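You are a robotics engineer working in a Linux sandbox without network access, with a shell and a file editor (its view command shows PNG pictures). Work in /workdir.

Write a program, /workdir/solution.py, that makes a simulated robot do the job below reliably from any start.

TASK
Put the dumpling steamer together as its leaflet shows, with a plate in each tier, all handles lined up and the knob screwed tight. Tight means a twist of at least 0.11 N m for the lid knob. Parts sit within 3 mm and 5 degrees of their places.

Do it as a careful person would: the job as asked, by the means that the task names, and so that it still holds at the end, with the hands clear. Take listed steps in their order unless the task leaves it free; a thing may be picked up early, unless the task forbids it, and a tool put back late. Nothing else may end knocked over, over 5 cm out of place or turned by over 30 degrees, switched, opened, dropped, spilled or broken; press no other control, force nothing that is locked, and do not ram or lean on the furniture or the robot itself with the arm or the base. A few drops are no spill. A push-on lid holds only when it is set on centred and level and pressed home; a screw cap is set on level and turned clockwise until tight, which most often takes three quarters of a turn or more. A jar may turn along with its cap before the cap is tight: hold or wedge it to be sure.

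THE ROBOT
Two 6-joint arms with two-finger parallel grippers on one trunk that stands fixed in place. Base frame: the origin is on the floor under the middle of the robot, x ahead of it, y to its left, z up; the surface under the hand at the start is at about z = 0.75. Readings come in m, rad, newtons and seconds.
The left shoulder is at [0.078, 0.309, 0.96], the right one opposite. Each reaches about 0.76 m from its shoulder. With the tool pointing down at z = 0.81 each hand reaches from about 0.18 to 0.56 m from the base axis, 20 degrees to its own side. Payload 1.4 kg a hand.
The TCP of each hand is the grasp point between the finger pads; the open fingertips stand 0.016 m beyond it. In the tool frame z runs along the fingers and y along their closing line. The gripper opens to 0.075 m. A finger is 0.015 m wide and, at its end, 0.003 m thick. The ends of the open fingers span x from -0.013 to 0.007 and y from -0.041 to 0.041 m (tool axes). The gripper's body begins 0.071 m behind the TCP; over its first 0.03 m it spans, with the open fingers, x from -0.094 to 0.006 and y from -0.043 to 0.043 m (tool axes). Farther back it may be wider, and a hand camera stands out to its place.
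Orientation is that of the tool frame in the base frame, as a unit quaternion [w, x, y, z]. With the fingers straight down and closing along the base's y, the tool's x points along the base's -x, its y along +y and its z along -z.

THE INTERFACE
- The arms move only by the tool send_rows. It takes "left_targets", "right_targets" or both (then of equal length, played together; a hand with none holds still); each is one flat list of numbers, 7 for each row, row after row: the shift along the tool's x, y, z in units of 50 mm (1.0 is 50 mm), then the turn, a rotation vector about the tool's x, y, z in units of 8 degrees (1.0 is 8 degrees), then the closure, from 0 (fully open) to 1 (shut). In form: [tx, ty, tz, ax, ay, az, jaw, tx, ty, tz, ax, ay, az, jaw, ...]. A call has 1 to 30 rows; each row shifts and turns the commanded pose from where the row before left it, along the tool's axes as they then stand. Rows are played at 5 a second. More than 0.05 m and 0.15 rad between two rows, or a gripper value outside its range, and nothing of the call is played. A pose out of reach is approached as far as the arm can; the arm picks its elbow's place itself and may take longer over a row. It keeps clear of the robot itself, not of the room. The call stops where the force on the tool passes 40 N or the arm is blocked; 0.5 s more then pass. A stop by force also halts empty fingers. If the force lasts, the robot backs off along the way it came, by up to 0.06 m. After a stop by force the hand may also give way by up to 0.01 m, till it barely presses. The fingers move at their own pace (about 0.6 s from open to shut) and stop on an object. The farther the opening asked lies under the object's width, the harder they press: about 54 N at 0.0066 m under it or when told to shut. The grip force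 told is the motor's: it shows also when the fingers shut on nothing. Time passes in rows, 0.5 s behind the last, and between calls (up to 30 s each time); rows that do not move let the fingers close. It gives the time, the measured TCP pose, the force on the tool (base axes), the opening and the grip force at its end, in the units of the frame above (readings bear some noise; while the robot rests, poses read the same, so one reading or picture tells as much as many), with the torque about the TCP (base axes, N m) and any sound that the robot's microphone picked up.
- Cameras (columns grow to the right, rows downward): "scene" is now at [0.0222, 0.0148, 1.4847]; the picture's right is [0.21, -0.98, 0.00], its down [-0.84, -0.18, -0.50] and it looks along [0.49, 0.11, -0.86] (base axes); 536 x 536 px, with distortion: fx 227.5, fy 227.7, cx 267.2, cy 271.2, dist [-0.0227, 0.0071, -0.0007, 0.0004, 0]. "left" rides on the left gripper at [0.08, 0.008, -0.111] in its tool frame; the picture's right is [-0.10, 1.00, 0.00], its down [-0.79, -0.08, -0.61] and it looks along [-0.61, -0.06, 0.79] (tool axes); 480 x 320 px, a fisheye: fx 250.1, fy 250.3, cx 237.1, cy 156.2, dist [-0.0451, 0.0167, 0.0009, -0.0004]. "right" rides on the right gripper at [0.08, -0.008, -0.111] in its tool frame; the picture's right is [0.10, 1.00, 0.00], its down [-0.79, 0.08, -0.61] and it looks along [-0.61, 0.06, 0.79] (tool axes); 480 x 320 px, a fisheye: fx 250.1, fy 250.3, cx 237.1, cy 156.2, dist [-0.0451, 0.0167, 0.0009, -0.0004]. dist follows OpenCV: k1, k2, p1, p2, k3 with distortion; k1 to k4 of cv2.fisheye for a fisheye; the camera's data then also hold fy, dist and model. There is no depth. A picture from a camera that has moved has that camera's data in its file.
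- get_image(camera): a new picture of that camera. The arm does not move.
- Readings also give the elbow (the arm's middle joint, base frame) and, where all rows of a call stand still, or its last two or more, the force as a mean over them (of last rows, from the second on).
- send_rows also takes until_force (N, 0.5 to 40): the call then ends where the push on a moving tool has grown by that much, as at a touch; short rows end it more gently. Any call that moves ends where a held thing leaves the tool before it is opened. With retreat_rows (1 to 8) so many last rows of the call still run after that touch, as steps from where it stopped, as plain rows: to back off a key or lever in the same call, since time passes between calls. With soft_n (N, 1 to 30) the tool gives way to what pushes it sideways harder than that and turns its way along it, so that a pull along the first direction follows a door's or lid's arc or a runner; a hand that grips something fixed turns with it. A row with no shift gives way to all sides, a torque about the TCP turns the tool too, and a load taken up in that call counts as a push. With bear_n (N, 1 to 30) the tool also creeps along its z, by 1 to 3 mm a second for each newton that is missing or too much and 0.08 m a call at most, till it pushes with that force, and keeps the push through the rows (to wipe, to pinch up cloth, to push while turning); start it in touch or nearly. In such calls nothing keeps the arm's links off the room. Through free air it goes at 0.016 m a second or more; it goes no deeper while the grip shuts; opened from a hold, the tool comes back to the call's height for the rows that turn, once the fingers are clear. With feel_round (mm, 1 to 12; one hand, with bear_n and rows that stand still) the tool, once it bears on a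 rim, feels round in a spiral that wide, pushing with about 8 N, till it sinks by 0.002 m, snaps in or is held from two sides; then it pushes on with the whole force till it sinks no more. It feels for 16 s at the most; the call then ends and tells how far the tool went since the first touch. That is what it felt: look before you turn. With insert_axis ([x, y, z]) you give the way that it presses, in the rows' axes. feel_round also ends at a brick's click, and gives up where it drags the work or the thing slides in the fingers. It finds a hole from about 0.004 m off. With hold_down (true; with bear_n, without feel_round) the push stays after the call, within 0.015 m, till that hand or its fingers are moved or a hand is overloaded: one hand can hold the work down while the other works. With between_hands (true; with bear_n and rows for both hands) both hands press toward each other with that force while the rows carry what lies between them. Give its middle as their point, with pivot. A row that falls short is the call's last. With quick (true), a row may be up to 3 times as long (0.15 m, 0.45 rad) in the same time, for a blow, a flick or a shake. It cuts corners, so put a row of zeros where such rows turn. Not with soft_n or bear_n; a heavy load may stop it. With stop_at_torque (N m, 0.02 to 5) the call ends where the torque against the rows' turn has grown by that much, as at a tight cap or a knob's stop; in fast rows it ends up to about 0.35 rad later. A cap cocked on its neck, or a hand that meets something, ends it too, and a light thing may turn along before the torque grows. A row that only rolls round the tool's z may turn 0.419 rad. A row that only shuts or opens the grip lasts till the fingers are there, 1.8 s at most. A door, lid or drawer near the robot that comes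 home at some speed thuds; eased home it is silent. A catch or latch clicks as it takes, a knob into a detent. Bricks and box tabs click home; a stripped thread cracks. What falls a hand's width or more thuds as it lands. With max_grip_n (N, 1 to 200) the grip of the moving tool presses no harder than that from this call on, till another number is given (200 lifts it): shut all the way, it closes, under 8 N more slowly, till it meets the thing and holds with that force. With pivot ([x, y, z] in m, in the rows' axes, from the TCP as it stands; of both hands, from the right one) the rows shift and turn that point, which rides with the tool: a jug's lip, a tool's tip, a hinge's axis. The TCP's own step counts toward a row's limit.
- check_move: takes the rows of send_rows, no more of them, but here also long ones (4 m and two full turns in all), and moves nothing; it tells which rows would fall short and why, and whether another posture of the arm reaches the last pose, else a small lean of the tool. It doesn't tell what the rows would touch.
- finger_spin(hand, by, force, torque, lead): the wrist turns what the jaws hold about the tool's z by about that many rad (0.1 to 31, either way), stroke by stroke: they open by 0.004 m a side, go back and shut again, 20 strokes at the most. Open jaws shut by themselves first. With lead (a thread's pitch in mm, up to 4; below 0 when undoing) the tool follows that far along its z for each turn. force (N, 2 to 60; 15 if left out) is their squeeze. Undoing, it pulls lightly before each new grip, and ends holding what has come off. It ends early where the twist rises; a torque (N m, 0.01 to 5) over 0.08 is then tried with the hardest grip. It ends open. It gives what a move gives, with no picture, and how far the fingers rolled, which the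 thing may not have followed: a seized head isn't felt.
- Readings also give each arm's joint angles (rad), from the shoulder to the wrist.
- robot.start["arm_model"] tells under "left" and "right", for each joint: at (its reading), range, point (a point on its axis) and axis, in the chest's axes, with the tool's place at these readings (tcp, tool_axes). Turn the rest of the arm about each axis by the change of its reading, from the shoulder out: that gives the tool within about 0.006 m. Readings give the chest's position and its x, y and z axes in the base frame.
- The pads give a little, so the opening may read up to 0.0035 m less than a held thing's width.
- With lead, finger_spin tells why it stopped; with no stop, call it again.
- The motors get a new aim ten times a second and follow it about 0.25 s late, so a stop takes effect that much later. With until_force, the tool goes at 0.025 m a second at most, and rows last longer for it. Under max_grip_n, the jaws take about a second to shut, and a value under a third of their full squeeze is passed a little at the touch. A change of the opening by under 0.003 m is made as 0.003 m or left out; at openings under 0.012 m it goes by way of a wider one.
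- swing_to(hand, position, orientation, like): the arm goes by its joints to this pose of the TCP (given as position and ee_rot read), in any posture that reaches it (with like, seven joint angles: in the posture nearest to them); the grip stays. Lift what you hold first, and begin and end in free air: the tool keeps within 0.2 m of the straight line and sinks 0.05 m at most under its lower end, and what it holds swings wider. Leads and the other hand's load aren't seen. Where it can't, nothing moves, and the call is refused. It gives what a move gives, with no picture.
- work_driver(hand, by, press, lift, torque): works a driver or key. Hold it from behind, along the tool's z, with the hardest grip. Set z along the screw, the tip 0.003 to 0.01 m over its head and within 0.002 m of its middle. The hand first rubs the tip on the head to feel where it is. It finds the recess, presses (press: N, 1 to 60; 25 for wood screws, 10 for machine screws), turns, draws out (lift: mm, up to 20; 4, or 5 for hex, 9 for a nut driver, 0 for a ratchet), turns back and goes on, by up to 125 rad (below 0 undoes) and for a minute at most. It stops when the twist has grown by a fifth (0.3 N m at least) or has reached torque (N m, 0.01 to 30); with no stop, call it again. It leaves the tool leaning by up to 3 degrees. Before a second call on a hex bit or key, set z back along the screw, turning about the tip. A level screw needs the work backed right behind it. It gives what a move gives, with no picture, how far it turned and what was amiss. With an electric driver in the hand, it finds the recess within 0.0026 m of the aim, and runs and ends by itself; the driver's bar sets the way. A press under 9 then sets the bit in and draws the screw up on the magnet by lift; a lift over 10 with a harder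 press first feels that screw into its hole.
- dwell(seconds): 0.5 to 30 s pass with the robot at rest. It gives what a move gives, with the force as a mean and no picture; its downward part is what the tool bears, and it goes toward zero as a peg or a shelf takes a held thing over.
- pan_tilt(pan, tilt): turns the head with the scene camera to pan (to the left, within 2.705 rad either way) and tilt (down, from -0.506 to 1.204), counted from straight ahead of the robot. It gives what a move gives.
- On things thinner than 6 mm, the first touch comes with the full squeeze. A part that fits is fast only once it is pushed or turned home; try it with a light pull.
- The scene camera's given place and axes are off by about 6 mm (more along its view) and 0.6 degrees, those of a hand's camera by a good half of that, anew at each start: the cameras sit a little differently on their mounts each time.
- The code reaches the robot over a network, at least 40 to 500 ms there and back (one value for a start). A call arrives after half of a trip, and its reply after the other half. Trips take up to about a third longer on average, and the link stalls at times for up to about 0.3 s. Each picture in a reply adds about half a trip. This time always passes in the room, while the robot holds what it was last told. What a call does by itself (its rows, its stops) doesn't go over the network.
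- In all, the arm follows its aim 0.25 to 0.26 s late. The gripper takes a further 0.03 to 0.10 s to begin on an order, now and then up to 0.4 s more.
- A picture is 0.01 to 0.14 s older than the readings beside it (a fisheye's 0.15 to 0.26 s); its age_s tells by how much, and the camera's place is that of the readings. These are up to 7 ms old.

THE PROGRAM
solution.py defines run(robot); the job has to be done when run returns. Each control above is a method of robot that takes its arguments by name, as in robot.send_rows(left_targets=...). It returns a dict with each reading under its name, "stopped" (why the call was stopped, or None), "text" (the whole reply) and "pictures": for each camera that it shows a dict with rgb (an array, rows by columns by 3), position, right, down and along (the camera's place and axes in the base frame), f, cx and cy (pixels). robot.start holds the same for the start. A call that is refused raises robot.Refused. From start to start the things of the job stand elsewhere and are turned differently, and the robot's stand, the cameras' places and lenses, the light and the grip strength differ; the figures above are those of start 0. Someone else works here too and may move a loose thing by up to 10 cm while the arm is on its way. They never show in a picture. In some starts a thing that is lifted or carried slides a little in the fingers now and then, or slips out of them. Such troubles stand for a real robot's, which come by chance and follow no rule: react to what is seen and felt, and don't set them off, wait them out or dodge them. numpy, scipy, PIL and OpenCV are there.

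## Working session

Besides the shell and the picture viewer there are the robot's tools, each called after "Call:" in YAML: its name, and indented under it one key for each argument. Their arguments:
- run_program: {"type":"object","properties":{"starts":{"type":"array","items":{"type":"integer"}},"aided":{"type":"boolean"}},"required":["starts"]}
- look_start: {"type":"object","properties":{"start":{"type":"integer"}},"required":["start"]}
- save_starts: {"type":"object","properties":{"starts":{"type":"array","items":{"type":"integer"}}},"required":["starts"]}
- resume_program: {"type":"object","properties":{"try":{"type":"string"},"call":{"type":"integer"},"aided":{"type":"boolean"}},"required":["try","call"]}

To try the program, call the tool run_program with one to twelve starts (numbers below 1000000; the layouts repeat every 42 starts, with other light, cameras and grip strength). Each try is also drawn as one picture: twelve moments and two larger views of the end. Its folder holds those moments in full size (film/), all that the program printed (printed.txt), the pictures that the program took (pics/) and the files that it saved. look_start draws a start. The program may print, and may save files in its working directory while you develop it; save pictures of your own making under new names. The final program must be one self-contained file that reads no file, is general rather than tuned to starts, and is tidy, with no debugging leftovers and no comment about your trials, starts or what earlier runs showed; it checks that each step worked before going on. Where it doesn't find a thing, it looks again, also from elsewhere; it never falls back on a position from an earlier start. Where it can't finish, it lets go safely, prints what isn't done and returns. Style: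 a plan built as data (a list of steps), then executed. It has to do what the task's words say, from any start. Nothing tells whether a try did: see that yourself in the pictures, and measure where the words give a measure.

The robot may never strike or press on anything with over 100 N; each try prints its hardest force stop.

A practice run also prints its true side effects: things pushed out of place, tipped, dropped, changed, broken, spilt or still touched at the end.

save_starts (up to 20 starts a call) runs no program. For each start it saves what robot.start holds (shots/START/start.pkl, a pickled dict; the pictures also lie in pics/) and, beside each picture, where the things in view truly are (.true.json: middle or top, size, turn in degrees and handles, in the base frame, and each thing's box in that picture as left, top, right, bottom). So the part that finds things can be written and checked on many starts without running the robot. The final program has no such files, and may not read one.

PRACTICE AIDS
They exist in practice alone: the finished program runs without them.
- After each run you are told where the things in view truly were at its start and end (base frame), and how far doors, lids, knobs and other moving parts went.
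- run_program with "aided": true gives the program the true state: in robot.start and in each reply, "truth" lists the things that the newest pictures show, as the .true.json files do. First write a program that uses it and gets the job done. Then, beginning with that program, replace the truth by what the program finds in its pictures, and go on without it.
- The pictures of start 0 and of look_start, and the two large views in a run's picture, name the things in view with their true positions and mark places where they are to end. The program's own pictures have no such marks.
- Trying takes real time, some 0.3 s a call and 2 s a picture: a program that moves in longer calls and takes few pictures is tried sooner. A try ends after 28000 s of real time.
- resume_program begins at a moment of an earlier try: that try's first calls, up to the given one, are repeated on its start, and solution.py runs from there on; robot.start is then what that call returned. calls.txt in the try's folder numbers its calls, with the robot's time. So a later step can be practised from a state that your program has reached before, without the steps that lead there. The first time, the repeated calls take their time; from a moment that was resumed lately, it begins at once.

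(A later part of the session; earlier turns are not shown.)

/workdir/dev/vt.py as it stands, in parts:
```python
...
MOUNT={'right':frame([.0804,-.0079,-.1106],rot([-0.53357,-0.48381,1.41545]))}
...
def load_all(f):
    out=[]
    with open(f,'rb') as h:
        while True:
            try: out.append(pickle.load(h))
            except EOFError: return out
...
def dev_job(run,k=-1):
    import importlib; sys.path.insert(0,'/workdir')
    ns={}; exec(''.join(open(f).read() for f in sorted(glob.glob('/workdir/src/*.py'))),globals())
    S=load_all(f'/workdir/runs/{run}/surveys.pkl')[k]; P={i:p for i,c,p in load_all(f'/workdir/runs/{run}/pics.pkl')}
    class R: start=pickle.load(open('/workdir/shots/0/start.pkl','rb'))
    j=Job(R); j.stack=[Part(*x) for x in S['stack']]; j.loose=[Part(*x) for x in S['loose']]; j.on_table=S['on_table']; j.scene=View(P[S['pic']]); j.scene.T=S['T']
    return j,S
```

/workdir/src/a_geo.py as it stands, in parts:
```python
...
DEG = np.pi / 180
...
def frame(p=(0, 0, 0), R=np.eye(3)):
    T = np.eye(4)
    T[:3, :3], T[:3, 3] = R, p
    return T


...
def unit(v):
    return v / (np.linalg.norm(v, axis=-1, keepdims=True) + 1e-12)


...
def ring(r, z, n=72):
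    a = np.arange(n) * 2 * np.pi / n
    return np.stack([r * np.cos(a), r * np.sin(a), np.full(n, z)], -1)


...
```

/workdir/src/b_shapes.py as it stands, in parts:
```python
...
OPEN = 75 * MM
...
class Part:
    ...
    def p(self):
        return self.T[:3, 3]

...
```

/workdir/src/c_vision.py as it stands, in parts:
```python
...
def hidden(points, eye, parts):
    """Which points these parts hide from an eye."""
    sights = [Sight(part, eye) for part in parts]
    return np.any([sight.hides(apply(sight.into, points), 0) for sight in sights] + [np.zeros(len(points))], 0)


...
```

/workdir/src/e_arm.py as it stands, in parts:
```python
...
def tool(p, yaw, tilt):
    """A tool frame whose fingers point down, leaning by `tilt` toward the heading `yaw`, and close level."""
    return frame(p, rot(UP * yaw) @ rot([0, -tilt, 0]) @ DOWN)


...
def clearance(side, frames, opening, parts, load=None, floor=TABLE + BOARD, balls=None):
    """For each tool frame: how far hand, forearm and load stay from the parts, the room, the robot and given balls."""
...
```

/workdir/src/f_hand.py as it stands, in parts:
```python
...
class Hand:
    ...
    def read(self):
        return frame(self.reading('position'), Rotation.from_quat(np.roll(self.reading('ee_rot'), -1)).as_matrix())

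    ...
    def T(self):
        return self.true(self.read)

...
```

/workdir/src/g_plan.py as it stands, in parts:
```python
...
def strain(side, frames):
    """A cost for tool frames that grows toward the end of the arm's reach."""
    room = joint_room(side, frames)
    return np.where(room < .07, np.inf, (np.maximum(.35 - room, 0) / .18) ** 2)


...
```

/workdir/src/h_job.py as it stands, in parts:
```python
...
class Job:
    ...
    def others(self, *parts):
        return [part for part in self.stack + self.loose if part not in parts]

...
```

```bash
cd /workdir && cat src/i_carry.py src/j_stack.py src/k_handles.py src/m_run.py
```

```text
    # ------------------------------------------------------------ picking up and setting down

    def pick(self, way):
        hand, part, grip = self.hands[way.side], way.part, way.grip
        kind = part.kind
        sigma = spread_of(3, 3, 1 if kind == 'knob' else 3, 5)
        self.failed.append(part.T @ grip)
        self.park(self.other_hand(hand))
        hand.set_jaws(OPENING[kind])
        self.travel(hand, back_off(part.T @ grip, .055))
        expected = inverse(hand.T) @ part.T
        try:
            self.look(hand, [part], sigma, 10 * DEG, () if kind == 'knob' else LEANS)
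        except Trouble:
            self.forget(part)
            raise
        if (gap(expected, inverse(hand.T) @ part.T)[0] > .025 * (1 + self.failures)
                or not has_room(hand.side, kind, part.T, pick_frames(part.T, grip), self.others(part), 2 * MM)):
            raise Trouble(f'the {kind} does not lie as expected')
        hand.reach(back_off(part.T @ grip, .025), 3 * MM)
        self.look(hand, [part], sigma)
        hand.reach(back_off(part.T @ grip, .025), 2 * MM)
        hand.move([back_off(part.T @ grip, .012), part.T @ grip], **SLOW, until_force=20)
        for _ in range(3):
            self.look(hand, [part], sigma)
            if miss(hand.T, part.T @ grip) < 1.7 * MM:
                break
            hand.reach(part.T @ grip, 1.2 * MM)
        hand.take(part, SQUEEZE[kind])
        hand.move([shifted(hand.T, UP * .035)], step=.01)
        hand.view()
        self.failed.pop()
        return hand

    def release(self, hand):
        hand.let_go(OPENING[hand.load.kind])
        hand.move([back_off(hand.T, .012), back_off(hand.T, .04)], step=.008)

    def set_down(self, hand, goal):
        """Sets the load on the table or on a board; which of them it is shows at the touch."""
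        part = hand.load
        self.failed.append(goal @ hand.grip)
        self.travel(hand, shifted(goal @ hand.grip, UP * .03))
        hand.view()
        hand.reach(shifted(goal @ hand.grip, UP * .016), 2 * MM)
        hand.move([shifted(goal @ hand.grip, UP * -.012)], step=2.5 * MM, until_force=20)
        hand.move([shifted(hand.true(hand.aim), (hand.read - hand.aim)[2, 3] * .7 * UP)], **SLOW, onward=True)
        part.T = shifted(goal, (part.p - goal[:3, 3]) * [1, 1, 0])
        self.release(hand)
        self.failed.pop()

    def free_places(self, part, stack):
        """(cost, frame) for spots where a part has room. Edges under it, a long way and this stack's shadow cost."""
        others, radius = self.others(part), part.shape.radius
        shade = cv2.GaussianBlur(np.log(from_above(self.scene, self.scene.grey, TABLE) + 20), (0, 0), 1.5)
        size = 2 * int((radius + .008 + .02 * (part.kind == 'knob')) / CELL) + 1
        rough = cv2.dilate(np.hypot(*np.gradient(shade)), cv2.getStructuringElement(cv2.MORPH_ELLIPSE, (size, size)))
        border = cv2.convexHull(np.float32(np.vstack(self.on_table)))
        spots = np.dstack([GRID, np.full(rough.shape, TABLE + BOARD / 2)])[::4, ::4].reshape(-1, 3)
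        cost = (np.clip(rough[::4, ::4].ravel() / .02 - 1, 0, 1.5) * (4 if part.kind == 'knob' else 1)
                + 2 * np.linalg.norm(spots - stack[0].p, axis=1) + 2 * hidden(spots, self.scene.T[:3, 3], stack)
                + sum(np.linalg.norm((spots - T[:3, 3])[:, :2], axis=1) < .08 for T in self.failed))
        cost[[cv2.pointPolygonTest(border, tuple(p[:2]), True) < min(.03, radius) for p in spots]] = np.inf
        for other in others:
            footprint = apply(inverse(other.T), spots) * [1, 1, 0] + UP * (other.shape.handle_z or 1 * MM)
            cost[other.shape.distance(footprint) < radius + .02 + .02 * bool(part.shape.handle_z)] = np.inf
        places = []
        while np.isfinite(cost.min()):
            best = cost.argmin()
            places.append((cost[best], level(spots[best])))
            cost[np.linalg.norm(spots - spots[best], axis=1) < .05] = np.inf
        return places

    def to_stack(self, part, stack, but):
        """The easiest way to carry a part onto this stack with one grip."""
        others = stack + [other for other in self.loose if other is not but]
        return transfer(part, turns_of(part.kind, self.place_for(part.kind, stack)), True, others, self.failed)

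    def relays(self, part, stack):
        """(cost, way) for carrying a part to spots from which another grip can take it onto this stack."""
        return [(way.cost + then.cost + cost + 1.5, way) for cost, spot in self.free_places(part, stack)[:20]
                for way in transfer(part, all_round(spot, 12), False, self.others(part), self.failed)
                for then in self.to_stack(Part(part.kind, way.goal), stack, part)]

    def plan_transfer(self, parts):
        """The easiest next move that brings one of these parts to the stack."""
        if parts[0].kind == 'knob' and tilt_of(parts[0].T) > ON_SIDE / 2:
            ways = self.tippings(parts[0])
        else:
            ways = [(way.cost, way) for part in parts for way in self.to_stack(part, self.stack, part)]
            if min([cost for cost, _ in ways], default=np.inf) > 3.5:
                ways += [way for part in parts for way in self.relays(part, self.stack)]
        if not ways:
            raise Trouble(f'no {parts[0].kind} is within reach')
        return min(ways, key=lambda way: way[0])[1]

    def find(self, kind):
        """The loose parts of a kind; one that has landed on the stack comes before all others."""
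        self.survey()
        if not any(part.kind == kind for part in self.loose):
            self.search(kind)
        parts = [part for part in self.loose if part.kind == kind]
        if kind == 'knob':
            self.study_knob(parts[0])
        return [part for part in parts if self.on_stack(part)] or parts

    def fetch(self, parts):
        """Picks up one of these parts with a grip that suits its place. Returns the hand and that place."""
        for _ in range(6):
            way = self.plan_transfer(parts)
            hand = self.pick(way)
            if way.final:
                return hand, way.goal
            self.set_down(hand, way.goal)
            parts = self.find(way.part.kind)
        raise Trouble(f'the {way.part.kind} cannot be brought to the stack')
    # ------------------------------------------------------------ stacking

    def fit_in(self, hand, goal):
        """Dips the load's low edge into the rim, draws it against the wall, and lets the rest of it follow."""
        kind = hand.load.kind
        seat, dip, back = SEAT[kind], DIP[kind], 6 * MM

        def at(lean, back, up):
            low = goal[:3, :3] @ low_side(kind, hand.grip)
            return shifted(goal @ leaning(kind, hand.grip, lean), up * UP - back * low) @ hand.grip

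        self.travel(hand, at(1, back, seat + .035))
        self.look(hand, self.stack, reach=9 * DEG)
        for _ in range(4):
            hand.reach(at(1, back, seat + .008), 1.2 * MM)
            self.look(hand, self.stack)
            if miss(hand.T, at(1, back, seat + .008)) < 1.8 * MM and gap(hand.T, at(1, back, 0))[1] < 2 * DEG:
                break
        inside, gently = max(seat - dip - 6 * MM, 0), dict(step=2.5 * MM, turn=1 * DEG, until_force=30)
        hand.move([at(1, back, seat - dip)], **gently)
        hand.reach(at(1, back, seat - dip), 2 * MM, 1)
        hand.move([at(1, -5 * MM, seat - dip), at(0, -4 * MM, inside)], onward=True, **gently)
        if inside:
            if hand.load.p[2] > goal[2, 3] + inside + 6 * MM:
                return False
            hand.move([at(0, -1 * MM, inside * .7), at(0, 0, 6 * MM)], onward=True, **gently)
            if hand.load.p[2] > goal[2, 3] + 14 * MM:
                return False
            self.look(hand, self.stack[-1:])
            hand.reach(at(0, 0, 3 * MM), .8 * MM, 3)
            hand.move([at(0, 0, -1 * MM)], **gently)
            return True
        hand.move([at(0, -1 * MM, -2 * MM), at(0, 0, -5 * MM)], onward=True, **gently)
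        sunk = hand.load.p[2] < goal[2, 3] + 4 * MM
        hand.move([at(0, 0, -2 * MM)], onward=True, **gently)
        return sunk

    def misfit(self, part):
        """How a part sits on the stack: its sideways shift, height and tilt from its place."""
        T = inverse(self.place_for(part.kind)) @ part.T
        return np.linalg.norm(T[:2, 3]), T[2, 3], tilt_of(T)

    def accept(self, hand, part, reach=5 * DEG):
        """Looks whether a part sits in its place, and if so counts it to the stack."""
        view = self.look(hand, self.stack + [part], reach=reach)
        refine([view], [(self.stack, FIXED), ([part], spread_of(3, 3, 3, 4))], (3, 2, 1.5, 1, 1))
        shift, height, tilt = self.misfit(part)
        seen = quality(support(view, [part], self.stack)[0]) > FOUND[part.kind]
        if not (seen and shift < 4.5 * MM and -6 * MM < height < 3.5 * MM and tilt < 3 * DEG):
            return False
        part.T = level([*part.p[:2], self.place_for(part.kind)[2, 3]], yaw_of(part.T))
        self.loose.remove(part)
        self.stack.append(part)
        return True

    def add(self, kind):
        parts = self.find(kind)
        for hand, T in islice(self.viewpoints(parts[0].middle, .22, parts[0], *self.stack), int(self.on_stack(parts[0]))):
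            self.go_to_look(hand, T)
            if self.accept(hand, parts[0], 9 * DEG):
                return
        hand, goal = self.fetch(parts)
        part = hand.load
        for _ in range(3):
            if self.fit_in(hand, goal):
                break
            hand.move([shifted(hand.true(hand.aim), UP * (SEAT[kind] + .025))], step=.008, onward=True)
        else:
            raise Trouble(f'the {kind} does not go into its place')
        self.release(hand)
        if not self.accept(hand, part):
            raise Trouble(f'the {kind} does not sit in its place')
    # ------------------------------------------------------------ lining up the handles

    def read_stack(self, hand, reach=5 * DEG):
        """Looks at the stack from its side and finds how each of its parts is shifted and turned."""
        view = self.look(hand, self.stack, reach=reach)
        for part in self.handled:
            part.T = best_turn(view, part, [other for other in self.handled if other is not part])
        groups = [([part], spread_of(1.5, .3, .2, 5) if k else spread_of(0, 0, 0, 3)) for k, part in enumerate(self.handled)]
        refine([view], groups, (2, 1.5, 1, 1, 1))
        hand.trust(view)
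        for part in self.handled:
            part.T = level(part.p, yaw_of(part.T))
        return view

    def inspect(self):
        hand, top = self.hands['right'], self.handled[-1]
        self.park(self.hands['left'])
        hand.set_jaws(OPEN)
        out = right_side(self.stack[0])
        self.travel(hand, tool(top.p + heading(out) * .17 + UP * .06, out + np.pi, 45 * DEG))
        self.read_stack(hand, 9 * DEG)

    def twist_of(self, part, other):
        return wrap(yaw_of(part.T) - yaw_of(other.T), np.pi)

    def hold(self, part):
        """Takes a part's handle in the right hand. With the top tier's handle it also takes the lid's."""
        hand = self.hands['right']
        self.travel(hand, handle_grip(part, .05))
        self.read_stack(hand)
        hand.reach(handle_grip(part, .028), 2 * MM)
        hand.move([handle_grip(part, .012), handle_grip(part)], **SLOW, until_force=20)
        for _ in range(3):
            self.read_stack(hand, 0)
            if miss(hand.T, handle_grip(part)) < 1.3 * MM:
                break
            hand.reach(handle_grip(part), 1 * MM)
        hand.set_jaws(0, 20)
        if abs(hand.width - 35 * MM) > 4 * MM:
            raise Trouble(f'the right hand has missed the handle of the {part.kind}')
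        return hand

    def unhold(self):
        hand = self.hands['right']
        hand.set_jaws(OPEN)
        hand.move([hand.T @ frame(UP * -.05)], step=.01)

    def line_up(self):
        for _ in range(6):
            self.inspect()
            pot, *_, below, top = self.stack[:1] + self.handled
            pairs = [(top, below, 5 * DEG)] * (top.kind == 'lid') + [(part, pot, 2 * DEG) for part in self.handled[1:]]
            wrong = [(part, other) for part, other, limit in pairs if abs(self.twist_of(part, other)) > limit]
            if not wrong:
                return
            part, other = wrong[0]
            twist = self.twist_of(part, other)
            hand = self.hold(part)
            goal = turned(hand.T, UP * -twist, part.p)
            hand.move([goal], step=2 * MM, turn=1.5 * DEG, until_force=30)
            hand.reach(goal, 1 * MM, 1)
            for riding in self.handled[self.handled.index(part):]:
                riding.T = turned(riding.T, UP * -twist, riding.p)
            self.unhold()
        raise Trouble('the handles do not line up')

    # ------------------------------------------------------------ the steps before and after

    def prepare(self):
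        """Sets up the cameras: those on the hands by the fingers, that in the head by what the hands see from near."""
        self.robot.pan_tilt(**HEAD)
        for hand in self.hands.values():
            hand.set_jaws(OPEN)
            self.park(hand)
            hand.calibrate()
        self.loose = []
        self.survey()
        if not any(part.kind == 'pot' for part in self.loose):
            self.search('pot')
        parts = [part for part in self.loose if part.kind != 'knob']
        pots = [part for part in parts if part.kind == 'pot']
        seen = {}
        for side, part in (('right', min(parts, key=lambda part: part.p[1])), ('left', max(parts, key=lambda part: part.p[1])),
                           ('left', pots[0])):
            hand, near = self.hands[side], Part(part.kind, level([*part.p[:2], TABLE], yaw_of(part.T)) if part in pots else part.T)
            self.travel(hand, lookout(side, apply(part.T, UP * (part.shape.height + .07))))
            view = hand.view()
            flat = part.kind == 'pot'
            if locate(view, [near], spread_of(20, 0 if flat else 3, 0 if flat else 3, 8), (), 11 * DEG, () if flat else LEANS) > SURE[part.kind]:
                hand.trust(view)
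                seen[part] = near.T
        if pots[0] not in seen:
            raise Trouble('the pot is not found from near')
        given = self.scene.T @ inverse(self.head_bias)
        self.scene.sigma = spread_of(8, 8, 1.5, 1.5)
        groups = [([part], spread_of(3, 0 if part in pots else 3, 0 if part in pots else 3, 3) if part in seen else spread_of(40, 3, 2.5, 8))
                  for part in parts]
        refine([self.scene], groups, (2, 2, 1.5, 1.5, 1, 1, 1), (), [given] + [seen.get(part, level([*part.p[:2], TABLE + BOARD / 2], yaw_of(part.T))) for part in parts])
        self.head_bias = inverse(given) @ self.scene.T
        self.stack, self.loose = pots, [part for part in parts if part not in pots]

    def put_away(self, hand):
        """Sets a hand's load down on the nearest free spot that it can reach."""
        part = hand.load
        hand.move([shifted(hand.T, UP * .03)], step=.008)
        turn = rotvec(part.T[:3, :3]) * (tilt_of(part.T) > 20 * DEG)
        costs, goals = zip(*[(cost, resting(part.kind, spot[:3, 3], yaw, turn))
                             for cost, spot in self.free_places(part, self.stack) for yaw in np.arange(0, 360, 30) * DEG])
        frames = place_frames(part.kind, np.array(goals), hand.grip, False)
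        costs = costs + strain(hand.side, frames).max(-1)
        for k in np.argsort(costs)[:np.isfinite(costs).sum()]:
            if has_room(hand.side, part.kind, goals[k], frames[k], self.others(part), 10 * MM):
                return self.set_down(hand, goals[k])
        raise Trouble(f'there is no room to set the {part.kind} down')

    def recover(self):
        """Frees the hands after something went wrong; a part that is still held is set down."""
        for hand in self.hands.values():
            if hand.load:
                self.put_away(hand)
            elif span(hand.T, PARK[hand.side]) > .08:
                hand.set_jaws(hand.opening or min(hand.width + .02, OPEN))
                hand.move([hand.T @ frame(UP * -.04)], step=.01)

    def withdraw(self):
        self.recover()
        for hand in self.hands.values():
            self.park(hand)


def lookout(side, p):
    """An easy tool frame at a point, for a look at what lies below."""
    frames = np.array([tool(p, yaw, tilt) for yaw in np.arange(-90, 91, 10) * DEG for tilt in np.arange(10, 46, 5) * DEG])
    return frames[np.argmin(strain(side, frames) - joint_room(side, frames) + frames[:, 2, 2])]


PLAN = [('set up the cameras and find the pot', Job.prepare),
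        ('first tier on the pot', Job.add, 'tier'),
        ('line up its handles', Job.line_up),
        ('plate in the first tier', Job.add, 'plate'),
        ('knob within reach', Job.lay_out_knob),
        ('second tier', Job.add, 'tier'),
        ('line up its handles', Job.line_up),
        ('plate in the second tier', Job.add, 'plate'),
        ('third tier', Job.add, 'tier'),
        ('line up its handles', Job.line_up),
        ('plate in the third tier', Job.add, 'plate'),
        ('lid', Job.add, 'lid'),
        ('line up its handles', Job.line_up),
        ('knob on the stud', Job.mount_knob),
        ('screw the knob tight', Job.screw_knob),
        ('line up all handles', Job.line_up),
        ('hands clear', Job.withdraw)]


def attempt(job, name, step, *arguments):
    """Carries out one step of the plan, trying again after trouble. Returns whether it is done."""
    for job.failures in range(5):
        try:
            if job.failures:
                job.recover()
            step(job, *arguments)
            return True
        except (Trouble, job.robot.Refused) as trouble:
            print(f'{name}: {trouble}')
    return False


def run(robot):
    job = Job(robot)
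    for done, step in enumerate(PLAN):
        if not attempt(job, *step):
            print('Not done:', '; '.join(name for name, *_ in PLAN[done:]))
            attempt(job, 'hands clear', Job.withdraw)
            return
```

```bash
cd /workdir && cat dev/z_debug.py dev/vt.py dev/resume.sh dev/sm.sh build.sh dev/end.py dev/fm.py dev/ed.py; ls runs shots | head -120
```

```text
# ======== development hooks
import sys, pickle, os, time, traceback
np.set_printoptions(precision=1, suppress=True, linewidth=200, floatmode='fixed')
_KIND={'steamer pot':'pot','steamer tier':'tier','steamer lid':'lid','perforated plate':'plate','lid knob':'knob'}
class _D: truth=[]; t=0; n=0; calls=0; pic=0; job=None; f=None; last={}
def note(*a):
    if _D.f is None: _D.f=open('trace.txt','w')
    print(f'{_D.t:6.1f} c{_D.calls}',*a,file=_D.f,flush=True)
def _who(n=2,m=3):
    f=sys._getframe(n); out=[]
    while f and len(out)<m:
        if not f.f_code.co_name.startswith(('_','<')): out.append(f.f_code.co_name)
        f=f.f_back
    return '<'.join(out)
def _true(part):
    c=apply(part.T,UP*part.shape.height/2)
    ts=[t for t in _D.truth if _KIND.get(t['name'])==part.kind]
    return min(ts,key=lambda t:np.linalg.norm(t['centre']-c)) if ts else None
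def _err(part):
    t=_true(part)
    if not t: return ''
    c=apply(part.T,UP*part.shape.height/2)
    return f"{part.kind} err {(c-t['centre'])/MM} yaw {wrap(yaw_of(part.T)-t['yaw']*DEG,np.pi)/DEG if part.shape.handle_z else 0:.1f} tilt {tilt_of(part.T)/DEG:.1f}/{t['tilt']}"
def _rel(a,b):
    ta,tb=_true(a),_true(b)
    if not ta or not tb: return ''
    return f"TRUE {a.kind}-{b.kind} {(np.array(ta['centre'])-tb['centre'])/MM-UP*(a.shape.height-b.shape.height)/2/MM} yaw {wrap((ta['yaw']-tb['yaw'])*DEG,np.pi)/DEG:.0f} tilt {ta['tilt']} EST {(apply(a.T,UP*a.shape.height/2)-UP*a.shape.height/2-b.p)/MM} yaw {wrap(yaw_of(a.T)-yaw_of(b.T),np.pi)/DEG:.1f} tilt {tilt_of(a.T)/DEG:.1f}"
def _draw(view,parts,around=(),sc=2,im=None):
    if im is None:
        im=cv2.resize((255*(view.rgb[...,::-1]/255.)**.8).astype(np.uint8),None,fx=sc,fy=sc,interpolation=cv2.INTER_CUBIC)
    m=cv2.resize(view.open,None,fx=sc,fy=sc,interpolation=cv2.INTER_NEAREST); im[cv2.Canny(m*255,50,100)>0]=(255,128,0)
    for e in edges_of(view,parts,around):
        if not len(e.pixels): continue
        o,b=e.match(.8)
        for q,a,bb in zip(e.pixels,e.along,b):
            q=(q+.5)*sc-.5; cv2.line(im,tuple(((q-a*sc*.6)*16).astype(int)),tuple(((q+a*sc*.6)*16).astype(int)),(0,255,0) if bb>.4 else (0,0,255),1,cv2.LINE_AA,4)
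    return im
def _save(view,im,tag):
    os.makedirs('fits',exist_ok=True)
    im=np.ascontiguousarray(im[::-1,::-1]) if view.fisheye else im.copy()
    cv2.putText(im,f'{_D.pic} {tag}',(5,22),0,.7,(0,255,255),2); cv2.imwrite(f'fits/{_D.pic:03d}.jpg',im,[1,85])
_locate=locate
def locate(view,parts,sigma,around=(),reach=9*DEG,leans=()):
    t0=time.process_time(); rel=inverse(view.T)@parts[-1].T
    case=dict(T=view.T,pivot=view.pivot,vsigma=view.sigma,open=np.packbits(view.open),parts=[(p.kind,p.T) for p in parts],sigma=sigma,around=[(p.kind,p.T) for p in around],reach=reach,leans=leans,pic=_D.pic,who=_who(),truth=_D.truth)
    h=_D.job.hands.get(_D.cam); case.update(read=h.read,mount=h.mount,side=h.side)
    q=_locate(view,parts,sigma,around,reach,leans)
    d,a=gap(rel,inverse(view.T)@parts[-1].T)
    s=support(view,parts,around).sum(0)
    case.update(q=q,T2=view.T,parts2=[p.T for p in parts]); pickle.dump(case,open('cases.pkl','ab'))
    note(f'  pic{_D.pic} {_who()} q {q:.2f} ({s[0,1]:.0f}+{s[1,1]:.0f}) moved {d/MM:.1f} {a/DEG:.1f} {_err(parts[-1]) if "find_load" not in _who() else parts[-1].kind} [{time.process_time()-t0:.1f}s]')
    view._im=_draw(view,parts,around,im=getattr(view,'_im',None)); _save(view,view._im,f'{_who()} {q:.2f}')
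    return q
def _wrap(cls,name,after):
    f=getattr(cls,name)
    def _g(self,*a,**k):
        r=f(self,*a,**k); after(self,r,*a,**k); return r
    setattr(cls,name,_g)
def _after_trust(h,r,view):
    b=h.error_at(h.read); s=f'    bias {b[0]/MM} {b[1]/DEG}'
    if h.load and _D.job.stack: s+=' '+_rel(h.load,_D.job.stack[0] if h.load.kind!='knob' else _D.job.stack[-1])
    note(s)
_wrap(Hand,'trust',_after_trust)
def _after_load(h,r,view):
    g=inverse(h.grip); note(f'    in hand {g[:3,3]/MM} z {g[:3,2]*57.3} w {h.width/MM:.1f}')
_wrap(Hand,'find_load',_after_load)
def _after_move(h,r,way,**k):
    e=(h.read-h.aim)[:3,3]/MM; s=''
    if h.load and _D.job.stack and apart(h.load.T,_D.job.stack[0].T)<.03: s=_rel(h.load,_D.job.stack[0] if h.load.kind!='knob' else _D.job.stack[-1])
    note(f'{h.side} {_who(3,2)} n{len(way)} to {(h.T[:3,3]/MM).round().astype(int)} off {e} {gap(h.read,h.aim)[1]/DEG:.1f} F {np.array(h.reading("contact_force"))} Tz {h.reading("ft_torque")[2]:.2f} {s}')
_wrap(Hand,'move',_after_move)
_wrap(Hand,'set_jaws',lambda h,r,o,*a,**k:note(f'{h.side} jaws {o/MM:.0f} -> {h.width/MM:.1f} {h.reading("grip_force")}'))
_wrap(Hand,'calibrate',lambda h,r:note(f'{h.side} mount {r} {(h.mount-MOUNT[h.side])[:3,3]/MM}'))
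def _after_survey(j,r,*a):
    note('SURVEY stack',len(j.stack),_err(j.stack[0]) if j.stack else '')
    if not j.stack or len(j.stack)==1 or j.failures:
        for p in j.loose: note('   ',(p.p/MM).round().astype(int),_err(p) or p.kind)
    pickle.dump(dict(calls=_D.calls,pic=_D.pic,T=j.scene.T,stack=[(p.kind,p.T) for p in j.stack],loose=[(p.kind,p.T) for p in j.loose],on_table=j.on_table,truth=_D.truth,head_bias=j.head_bias,hands={s:(h.mount,h.errors) for s,h in j.hands.items()}),open('surveys.pkl','ab'))
    _save(j.scene,_draw(j.scene,j.stack+j.loose),'survey')
_wrap(Job,'survey',_after_survey)
def _after_plan(j,w):
    T=w.part.T@w.grip; G=w.goal@w.grip
    note(f'PLAN {w.part.kind} {w.side} final {w.final} cost {w.cost:.1f} from {(w.part.p/MM).round()} to {(w.goal[:3,3]/MM).round()} tilt {np.arccos(-T[2,2])/DEG:.0f} yaw {np.arctan2(-T[0,1],T[1,1])/DEG:.0f} -> {np.arctan2(-G[0,1],G[1,1])/DEG:.0f}')
_pick=Job.pick
def _pick2(self,w): _after_plan(self,w); return _pick(self,w)
Job.pick=_pick2
_poses=knob_poses
def knob_poses(view,knob,around):
    global locate
    l=locate; locate=_locate; r=_poses(view,knob,around); locate=l
    b=max(r,key=lambda f:f[0]); note(f'  pic{_D.pic} POSES',' '.join(f'{q*100:.0f}' for q,_ in r),_err(Part('knob',b[1])))
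    T=view.T; p=Part('knob',b[1]); _locate(view,[p],spread_of(1,1,.5,2),around,10*DEG); _save(view,_draw(view,[p]),'poses'); view.T=T
    return r
_wrap(Job,'misfit',lambda j,r,p:note(f'    misfit {_who(3,2)} {r[0]/MM:.1f} {r[1]/MM:.1f} {r[2]/DEG:.1f} {_rel(p,j.handled[-1])}'))
_wrap(Job,'__init__',lambda j,r,*a:setattr(_D,'job',j))
def _stack_truth(j):
    ts=[t for t in _D.truth if t['name'] in _KIND]; pot=[t for t in ts if 'pot' in t['name']] 
    if not pot: return ''
    pot=pot[0]; c=np.array(pot['centre'])
    on=sorted([t for t in ts if np.linalg.norm((t['centre']-c)[:2])<.02 and t is not pot and 'plate' not in t['name']],key=lambda t:t['foot_top_z'][0])
    return ' '.join(f"{_KIND[t['name']][0]}({(t['centre'][0]-c[0])*1e3:.0f},{(t['centre'][1]-c[1])*1e3:.0f};{wrap(t['yaw']-pot['yaw'],180):.0f})" for t in on)+f" pot {pot['centre'][:2]} {pot['yaw']}"
def _after_read(j,view,*a):
    pot=j.stack[0]
    note('    STACK est',' '.join(f"{p.kind[0]}({(p.p-pot.p)[0]/MM:.1f},{(p.p-pot.p)[1]/MM:.1f};{j.twist_of(p,pot)/DEG:.1f})" for p in j.handled[1:]),'TRUE',_stack_truth(j))
    _save(view,_draw(view,j.handled),'read_stack')
_wrap(Job,'read_stack',_after_read)
def _knob_truth():
    k=[t for t in _D.truth if t['name']=='lid knob']; l=[t for t in _D.truth if t['name']=='steamer lid']
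    return f"TRUE knob z {(k[0]['centre'][2]-l[0]['centre'][2])*1e3+10:.0f} rel yaw {(k[0]['yaw']-l[0]['yaw'])%360:.0f} lid {l[0]['centre']} yaw {l[0]['yaw']} tilt {l[0]['tilt']}" if k and l else ''
_wrap(Job,'read_knob',lambda j,r,*a:note(f'KNOB {r/MM:.1f} screwed {j.screwed/DEG:.0f}',_knob_truth()))
_wrap(Job,'stroke',lambda j,r,*a:note(f'STROKE {r[0]/DEG:.0f} {r[1]}'))
_wrap(Job,'plan_stroke',lambda j,g:note('STROKEPLAN',len(g),np.arccos(-g[0,2,2])/DEG,np.arctan2(-g[[0,-1],0,1],g[[0,-1],1,1])/DEG))
_attempt=attempt
def attempt(job,name,*a):
    note('STEP',name); r=_attempt(job,name,*a); note('DONE' if r else 'FAILED',name)
    _snap(job); return r
def _snap(job):
    import copy
    st=dict(calls=_D.calls,job={k:v for k,v in job.__dict__.items() if k not in('robot','hands','scene','stack','loose')},stack=[(p.kind,p.T) for p in job.stack],loose=[(p.kind,p.T) for p in job.loose],
        scene=(_D.scene_pic,job.scene.T),hands={s:{k:v for k,v in h.__dict__.items() if k not in('robot','load')} for s,h in job.hands.items()})
    pickle.dump(st,open(f'snap{_D.calls}.pkl','wb'))
def _restore(robot,path):
    st=pickle.load(open(path,'rb')); job=Job(robot); job.__dict__.update(st['job'])
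    job.stack=[Part(*x) for x in st['stack']]; job.loose=[Part(*x) for x in st['loose']]
    _D.scene_pic=st['scene'][0]; job.scene=View(st['scene'][0]); job.scene.T=st['scene'][1]
    for s,h in job.hands.items(): h.__dict__.update(st['hands'][s])
    _D.calls=st['calls']; return job
_init=Trouble.__init__
def _trouble(self,*a): note('TROUBLE',*a,_who()); _init(self,*a)
Trouble.__init__=_trouble
class _Robot:
    def __init__(s,r): s.r=r; s.start=r.start; s.Refused=r.Refused; _D.truth=r.start.get('truth',[])
    def __getattr__(s,name):
        def _call(**k):
            rep=getattr(s.r,name)(**k); _D.calls+=1; _D.t=rep.get('time_s',_D.t); _D.truth=rep.get('truth',_D.truth)
            extra=[l for l in rep['text'].split('\n') if not l.startswith(('left_','right_','chest','head','time','left joints','right joints','taken'))]
            if extra: note('  TEXT',[e[:200] for e in extra])
            pickle.dump((name,k,{a:b for a,b in rep.items() if a not in('pictures','text')},_who(2,4)),open('calls.pkl','ab'))
            for c,p in rep.get('pictures',{}).items():
                _D.pic+=1; _D.cam=c; _D.scene_pic=p if c=='scene' else getattr(_D,'scene_pic',None); pickle.dump((_D.pic,c,p),open('pics.pkl','ab'))
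            return rep
        return _call
_run=run
def run(robot):
    try: _run(_Robot(robot))
    except Exception: note(traceback.format_exc()); print(traceback.format_exc()[-600:])
    print('time',_D.t,'calls',_D.calls,'pics',_D.pic,'cpu',round(time.process_time()))
import sys,pickle,glob,json
for f in sorted(glob.glob('/workdir/src/[a-eg]_*.py')): exec(open(f).read())
np.set_printoptions(precision=2, suppress=True, linewidth=200)
KIND={'steamer pot':'pot','steamer tier':'tier','steamer lid':'lid','perforated plate':'plate','lid knob':'knob'}
def true_parts(things):
    out=[]
    for t in things:
        if t['name'] in KIND:
            k=KIND[t['name']]; p=Part(k,level(np.array(t['centre'])-UP*SHAPES[k].height/2,t['yaw']*DEG)); p.tilt=t['tilt']; out.append(p)
    return out
def pics(run):
    L=pickle.load(open(sorted(glob.glob(f'/workdir/runs/{run}*'))[0]+'/log.pkl','rb')); out=[]; last={}
    for t,r in L:
        last={**last,**r}
        for c,p in r.get('pictures',{}).items(): out.append((t,c,p,last))
    return out
def draw(view,parts,around=(),sc=3,box=None,spread=.8):
    im=cv2.resize((255*(view.rgb[...,::-1]/255.)**.8).astype(np.uint8),None,fx=sc,fy=sc,interpolation=cv2.INTER_CUBIC)
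    m=cv2.resize(view.open,None,fx=sc,fy=sc,interpolation=cv2.INTER_NEAREST); im[cv2.Canny(m*255,50,100)>0]=(255,128,0)
    for e in edges_of(view,parts,around):
        o,b=e.match(spread)
        for q,a,bb in zip(e.pixels,e.along,b):
            q=(q+.5)*sc-.5; cv2.line(im,tuple(((q-a*sc*.6)*16).astype(int)),tuple(((q+a*sc*.6)*16).astype(int)),(0,255,0) if bb>.4 else (0,0,255),1,cv2.LINE_AA,4)
    return np.ascontiguousarray(im[::-1,::-1]) if view.fisheye else im
def mont(ims,cols,name='/tmp/a.png'):
    ims=list(ims)
    while len(ims)%cols: ims.append(ims[0]*0)
    cv2.imwrite(name,np.vstack([np.hstack(ims[i:i+cols]) for i in range(0,len(ims),cols)]))
def quat_R(q): return Rotation.from_quat([q[1],q[2],q[3],q[0]]).as_matrix()
def toolT(r,h): return frame(r[h+'_position'],quat_R(r[h+'_ee_rot']))
MOUNT={'right':frame([.0804,-.0079,-.1106],rot([-0.53357,-0.48381,1.41545]))}
_F=np.diag([1.,-1,1,1]); MOUNT['left']=_F@MOUNT['right']@np.diag([-1.,1,1,1])
def calib(pic,h,spreads=(10,8,6,4,3,2,1.5,1,1)):
    v=View(pic); v.T=MOUNT[h].copy(); v.sigma=np.array([4*MM]*3+[.4*DEG]*3); f=Part('fingers',np.eye(4))
    refine([v],[([f],np.full(6,1e-6))],spreads); s=support(v,[f])[0,1]
    return v,f,s[0]/s[1]
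def hand_view(pic,T,w,mount):
    v=View(pic); v.T=T@mount; v.blank_all(T,(*finger_pieces(w),BODY,RACK),2); v.pivot=apply(inverse(mount),WRIST); v.sigma=np.array([5*MM]*3+[3*DEG]*3); v.mount=mount; return v
def load_set(kind):
    out=[]
    for p,T,w,m,Tv,k,Tp,ar,q in pickle.load(open('/tmp/set.pkl','rb')):
        if k==kind:
            v=hand_view(p,T,w,m); v.T=Tv; out.append((v,Part(k,Tp),[Part(*x) for x in ar]))
    return out
def load_all(f):
    out=[]
    with open(f,'rb') as h:
        while True:
            try: out.append(pickle.load(h))
            except EOFError: return out
def joint_log(run,side):
    C=load_all(f'/workdir/runs/{run}/calls.pkl'); st=pickle.load(open('/workdir/shots/%s/start.pkl'%(int(run.split('start')[1])%42),'rb'))
    cmd=toolT(st,side); out=[]
    for name,k,rep,who in C:
        if side+'_targets' in k:
            rows=np.reshape(k[side+'_targets'],(-1,7))
            for r in rows: cmd=cmd@frame(r[:3]*.05,rot(r[3:6]*8*DEG))
            T=toolT(rep,side)
            if rep['stopped']: cmd=T
            out.append((joints(side,cmd),joints(side,T),np.delete(rep[side+'_joint angles'],2),cmd,T,who,rep))
    return out
def scatter(sets,title,xr,yr,w=220,h=150):
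    im=np.full((h,w,3),255,np.uint8)
    X=lambda x:int((x/xr+1)*w/2); Y=lambda y:int((1-y/yr)*h/2)
    for g in np.arange(-100,101,5): cv2.line(im,(0,Y(g)),(w,Y(g)),(230,230,230) if g else (120,120,120))
    cv2.line(im,(X(0),0),(X(0),h),(120,120,120))
    for (x,y),c in zip(sets,[(255,0,0),(0,0,255),(0,150,0)]):
        for a,b in zip(x,y): cv2.circle(im,(X(np.clip(a,-xr*.98,xr*.98)),Y(b)),2,c,-1)
    cv2.putText(im,title,(2,11),0,.4,(0,0,0)); cv2.rectangle(im,(0,0),(w-1,h-1),(0,0,0)); return im
def dev_job(run,k=-1):
    import importlib; sys.path.insert(0,'/workdir')
    ns={}; exec(''.join(open(f).read() for f in sorted(glob.glob('/workdir/src/*.py'))),globals())
    S=load_all(f'/workdir/runs/{run}/surveys.pkl')[k]; P={i:p for i,c,p in load_all(f'/workdir/runs/{run}/pics.pkl')}
    class R: start=pickle.load(open('/workdir/shots/0/start.pkl','rb'))
    j=Job(R); j.stack=[Part(*x) for x in S['stack']]; j.loose=[Part(*x) for x in S['loose']]; j.on_table=S['on_table']; j.scene=View(P[S['pic']]); j.scene.T=S['T']
    return j,S
#!/bin/bash
# usage: resume.sh RUN SNAP first_step_index [extra.py]  -> builds a dev solution that goes on from a snapshot
cd /workdir
cat > /tmp/resume.py <<EOT
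def _run(robot):
    job=_restore(robot,'/workdir/runs/$1/snap$2.pkl')
    for step in PLAN[$3:]:
        if not attempt(job,*step): print('Not done',step[0]); return
EOT
shift; shift; shift
./build.sh dev /tmp/resume.py "$@"
#!/bin/bash
# short summary of runs
for r in "$@"; do for d in /workdir/runs/${r}*; do echo "== $(basename $d)"; grep "${G:-TROUBLE\|FAILED\|Error\|line [0-9]}" $d/trace.txt | grep -v 'torque grew' | cut -c1-${W:-190}; done; done
#!/bin/bash
# usage: build.sh [dev [extra files]]
cd /workdir; cat src/[a-z]_*.py > solution.py
if [ "$1" = dev ]; then shift; cat dev/z_debug.py "$@" >> solution.py; fi
python -c "import ast;ast.parse(open('/workdir/solution.py').read())" && python -m pyflakes solution.py 2>/dev/null | head; wc -l solution.py
import sys; exec(open('/workdir/dev/vt.py').read())
for run in sys.argv[1:]:
    S=load_all(f'/workdir/runs/{run}/surveys.pkl'); print(run); last=None
    for s in S:
        ts=[t for t in s['truth'] if t['name'] in KIND]
        pot=[t for t in ts if 'pot' in t['name']]
        if not pot: continue
        pot=pot[0]; c=np.array(pot['centre'])
        on=sorted([t for t in ts if np.linalg.norm((t['centre']-c)[:2])<.02 and t is not pot],key=lambda t:t['foot_top_z'][0])
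        line=f"pot {(c[:2]*1e3).round().astype(int)} {pot['yaw']:.0f} | "+' '.join(f"{KIND[t['name']][0]}({(t['centre'][0]-c[0])*1e3:.0f},{(t['centre'][1]-c[1])*1e3:.0f}"+(f";{wrap(t['yaw']-pot['yaw'],180):.0f})" if KIND[t['name']] in('tier','lid') else ')') for t in on)
        if line!=last: print('  ',line)
        last=line
import sys,cv2,numpy as np
run=sys.argv[1]; cols=int(sys.argv[2]); sc=float(sys.argv[3]); ims=[]
for i in sys.argv[4:]:
    r=run
    if ':' in i: r,i=i.split(':')
    im=cv2.imread(f'/workdir/runs/{r}/fits/{int(i):03d}.jpg')
    if im is None: im=np.zeros((640,960,3),np.uint8)
    if im.shape[0]>700: im=im[200:840,56:1016]
    ims.append(cv2.resize(im,None,fx=sc,fy=sc,interpolation=cv2.INTER_AREA))
while len(ims)%cols: ims.append(ims[0]*0)
cv2.imwrite('/tmp/c.png',np.vstack([np.hstack(ims[i:i+cols]) for i in range(0,len(ims),cols)]))
def edit(p,*pairs):
    p='/workdir/'+p; s=open(p).read()
    for a,b in pairs:
        assert s.count(a)==1,(p,a,s.count(a))
        s=s.replace(a,b)
    open(p,'w').write(s)
runs:
003_start0
004_start0
005_start0
006_start0
007_start0
008_start0
009_start0
010_start0
011_start0
012_start1
012_start13
012_start15
012_start20
012_start21
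012_start23
012_start27
012_start28
012_start34
012_start36
012_start37
012_start6
013_start0
013_start1
013_start13
013_start6
014_start0
014_start6
015_start6
015_start9
016_start0
016_start1
016_start13
016_start15
016_start20
016_start6
017_start0
017_start13
017_start20
018_start0
019_start0
020_start0
021_start0
022_start0
023_start0
024_start13
025_start20
025_start21
025_start23
025_start34

shots:
0
1
10
11
12
13
14
15
16
17
18
19
2
20
21
22
23
24
25
26
27
28
29
3
30
31
32
33
34
35
36
37
38
39
4
5
6
7
8
9
```

```bash
cd /workdir && cat > dev/x5.py <<'EOF'
exec(open('/workdir/dev/vt.py').read())
for run in ['025_start20','025_start23','025_start21','025_start34']:
  S=load_all(f'/workdir/runs/{run}/surveys.pkl')
  for k in (5,-1):
    j,s=dev_job(run,k)
    knob=[p for p in j.loose if p.kind=='knob']
    print(run,k,len(j.stack),j.stack[0].p,[p.p for p in knob],[ (t['centre'],t['tilt']) for t in s['truth'] if 'knob' in t['name']])
    if not knob: continue
    knob=knob[0]; p=knob.middle
    for distance in (.15,.19,.24):
        ahead = MOUNT['left'][:3, 3] * [1, 0, 1] + distance * np.array([-.36, 0, .93])
        frames = np.array([tool(p, yaw, tilt) @ frame(-ahead) for yaw in np.arange(0, 360, 20) * DEG for tilt in np.arange(0, 46, 15) * DEG])
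        for side,h in j.hands.items():
            ok=np.isfinite(strain(side,frames))
            cl=clearance(side,frames,OPEN,j.others())>.025
            hid=np.array([hidden(p + ring(.025, 0, 6), (T @ h.mount)[:3, 3], j.others(knob)).any() for T in frames])
            hid2=np.array([hidden(p + ring(.012, 0, 6), (T @ h.mount)[:3, 3], j.others(knob)).any() for T in frames])
            gz=np.array([unit(p-(T@h.mount)[:3,3])[2] for T in frames]); g=(gz>-.92)&(gz<-.45)
            print('   ',distance,side,'reach',ok.sum(),'clear',(ok&cl).sum(),'seen',(ok&cl&~hid).sum(),(ok&cl&~hid2).sum(),'gaze',(ok&cl&~hid&g).sum(), np.unique(gz.round(2)))
EOF
python dev/x5.py; G='misfit' dev/sm.sh 025 | cut -c1-170
```

```text
<function run at 0x7fa1cd2b2160> 5 3 [0.36 0.11 0.75] [array([0.2 , 0.07, 0.75])] [([0.209, 0.071, 0.762], 0)]
    0.15 left reach 44 clear 0 seen 0 0 gaze 0 [-0.93 -0.81 -0.63 -0.4 ]
    0.15 right reach 44 clear 0 seen 0 0 gaze 0 [-0.93 -0.81 -0.63 -0.4 ]
    0.19 left reach 40 clear 2 seen 2 2 gaze 0 [-0.93 -0.81 -0.63 -0.4 ]
    0.19 right reach 43 clear 2 seen 2 2 gaze 0 [-0.93 -0.81 -0.63 -0.4 ]
    0.24 left reach 38 clear 3 seen 3 3 gaze 2 [-0.93 -0.81 -0.63 -0.4 ]
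    0.24 right reach 40 clear 5 seen 5 5 gaze 2 [-0.93 -0.81 -0.63 -0.4 ]
== 025_start20
  77.0 c43     misfit accept<add 0.9 1.5 0.3 TRUE tier-pot [ 0.0 -1.0 60.0] yaw 0 tilt 0 EST [ 0.7 -0.6 61.5] yaw -0.9 tilt 0.3
 139.2 c75     misfit accept<add 1.1 -0.3 0.3 TRUE plate-tier [ 1.0 -2.0 13.5] yaw 89 tilt 0 EST [-0.1 -1.0 12.7] yaw -89.8 tilt 0.3
 191.3 c105     misfit accept<add 1.5 0.5 0.6 TRUE tier-tier [ 0.0  2.0 42.0] yaw 0 tilt 0 EST [-0.7  1.1 42.5] yaw -0.4 tilt 0.6
 260.2 c141     misfit accept<add 0.1 0.3 0.2 TRUE plate-tier [ 1.0  2.0 13.5] yaw -54 tilt 0 EST [-0.1 -0.1 13.3] yaw -75.4 tilt 0.2
 315.3 c172     misfit accept<add 0.9 2.5 0.2 TRUE tier-tier [ 0.0 -1.0 42.0] yaw 0 tilt 0 EST [-1.0 -0.1 44.5] yaw 0.1 tilt 0.2
 385.4 c205     misfit accept<add 1.2 0.5 0.4 TRUE plate-tier [ 1.0  1.0 13.5] yaw 21 tilt 0 EST [ 0.3 -1.3 13.5] yaw 44.8 tilt 0.4
 436.8 c233     misfit accept<add 2.6 -0.3 1.4 TRUE lid-tier [ 1.0 -1.0 42.0] yaw 0 tilt 0 EST [ 2.3 -1.3 41.7] yaw 0.7 tilt 1.4
== 025_start21
  63.2 c40     misfit accept<add 1.5 0.6 0.2 TRUE tier-pot [ 1.0 -1.0 60.0] yaw 0 tilt 0 EST [ 1.2 -1.1 60.6] yaw -0.6 tilt 0.2
 125.9 c76     misfit accept<add 0.7 0.2 0.4 TRUE plate-tier [ 2.0 -1.0 13.5] yaw -8 tilt 0 EST [-0.1 -0.6 13.2] yaw -89.6 tilt 0.4
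 170.7 c102     misfit accept<add 2.0 -1.1 0.5 TRUE tier-tier [ 2.0 -1.0 42.0] yaw -1 tilt 0 EST [ 1.0 -2.0 40.9] yaw -0.1 tilt 0.5
 235.6 c141     misfit accept<add 0.7 0.2 0.3 TRUE plate-tier [ 2.0  1.0 13.5] yaw -11 tilt 0 EST [ 0.2 -0.7 13.2] yaw -89.6 tilt 0.3
 281.6 c169     misfit accept<add 1.8 -1.7 0.7 TRUE tier-tier [ 1.0  1.0 42.0] yaw 1 tilt 0 EST [ 1.3 -1.4 40.3] yaw 0.5 tilt 0.7
 344.1 c203     misfit accept<add 1.0 0.4 0.3 TRUE plate-tier [ 2.0  1.0 13.5] yaw 36 tilt 0 EST [-0.0 -1.1 13.4] yaw -75.4 tilt 0.3
 391.1 c231     misfit accept<add 2.6 -1.8 1.7 TRUE lid-tier [ 2.0 -1.0 42.0] yaw 1 tilt 0 EST [ 2.9 -1.4 40.2] yaw 0.6 tilt 1.7
== 025_start23
  75.8 c40     misfit accept<add 1.4 0.2 0.5 TRUE tier-pot [ 0.0  2.0 60.0] yaw 0 tilt 0 EST [-0.8  1.2 60.2] yaw 0.1 tilt 0.5
 139.4 c69     misfit accept<add 0.7 -0.3 0.1 TRUE plate-tier [ 2.0  0.0 13.5] yaw 59 tilt 0 EST [ 0.7 -0.1 12.7] yaw 89.9 tilt 0.1
 201.6 c105     misfit accept<add 1.3 0.6 0.9 TRUE tier-tier [-1.0 -1.0 42.0] yaw 0 tilt 0 EST [-1.0 -0.5 42.6] yaw -0.7 tilt 0.9
 269.5 c136     misfit accept<add 0.9 0.4 0.1 TRUE plate-tier [ 2.0 -1.0 13.5] yaw 2 tilt 0 EST [-0.4  0.8 13.4] yaw 89.6 tilt 0.1
 317.2 c161     misfit accept<add 0.9 0.1 1.5 TRUE tier-tier [ 0.0 -2.0 42.0] yaw 1 tilt 0 EST [ 0.9  0.1 42.1] yaw -0.0 tilt 1.5
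 461.2 c231     misfit accept<add 0.5 0.5 0.2 TRUE plate-tier [ 1.0 -2.0 13.5] yaw 84 tilt 0 EST [-0.6 -0.1 13.5] yaw 88.2 tilt 0.2
 522.7 c265     misfit accept<add 1.6 1.6 2.1 TRUE lid-tier [ 1.0 -1.0 42.0] yaw -1 tilt 0 EST [ 0.9  0.3 43.6] yaw -1.6 tilt 2.1
== 025_start34
  74.7 c40     misfit accept<add 0.6 2.3 0.1 TRUE tier-pot [ 1.0 -1.0 60.0] yaw 0 tilt 0 EST [ 0.5 -0.3 62.3] yaw -0.2 tilt 0.1
 143.1 c73     misfit accept<add 0.9 -0.5 0.6 TRUE plate-tier [ 0.0 -1.0 13.5] yaw -9 tilt 0 EST [-0.4 -0.9 12.5] yaw -89.9 tilt 0.6
 195.3 c102     misfit accept<add 1.1 0.4 0.6 TRUE tier-tier [ 1.0 -1.0 42.0] yaw 0 tilt 0 EST [ 0.8 -0.8 42.4] yaw -0.7 tilt 0.6
 268.0 c137     misfit accept<add 0.7 0.2 0.3 TRUE plate-tier [ 1.0 -2.0 13.5] yaw 51 tilt 0 EST [-0.3  0.7 13.2] yaw 89.9 tilt 0.3
 318.9 c162     misfit accept<add 1.3 1.6 0.7 TRUE tier-tier [ 1.0 -2.0 42.0] yaw -1 tilt 0 EST [-0.1  1.6 43.6] yaw 0.2 tilt 0.7
 455.7 c227     misfit accept<add 1.1 0.2 0.2 TRUE plate-tier [ 2.0  0.0 13.5] yaw -26 tilt 0 EST [ 0.5  0.9 13.2] yaw 89.9 tilt 0.2
 511.8 c257     misfit accept<add 2.3 -2.4 1.3 TRUE lid-tier [ 1.0  1.0 42.0] yaw 1 tilt 0 EST [ 1.7 -2.1 39.6] yaw 0.1 tilt 1.3Traceback (most recent call last):
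  File "/workdir/dev/x5.py", line 5, in <module>
    j,s=dev_job(run,k)
        ~~~~~~~^^^^^^^
  File "<string>", line 73, in dev_job
  File "<string>", line 47, in load_all
FileNotFoundError: [Errno 2] No such file or directory: '/workdir/runs/<function run at 0x7fa1cd2b2160>/surveys.pkl'
```

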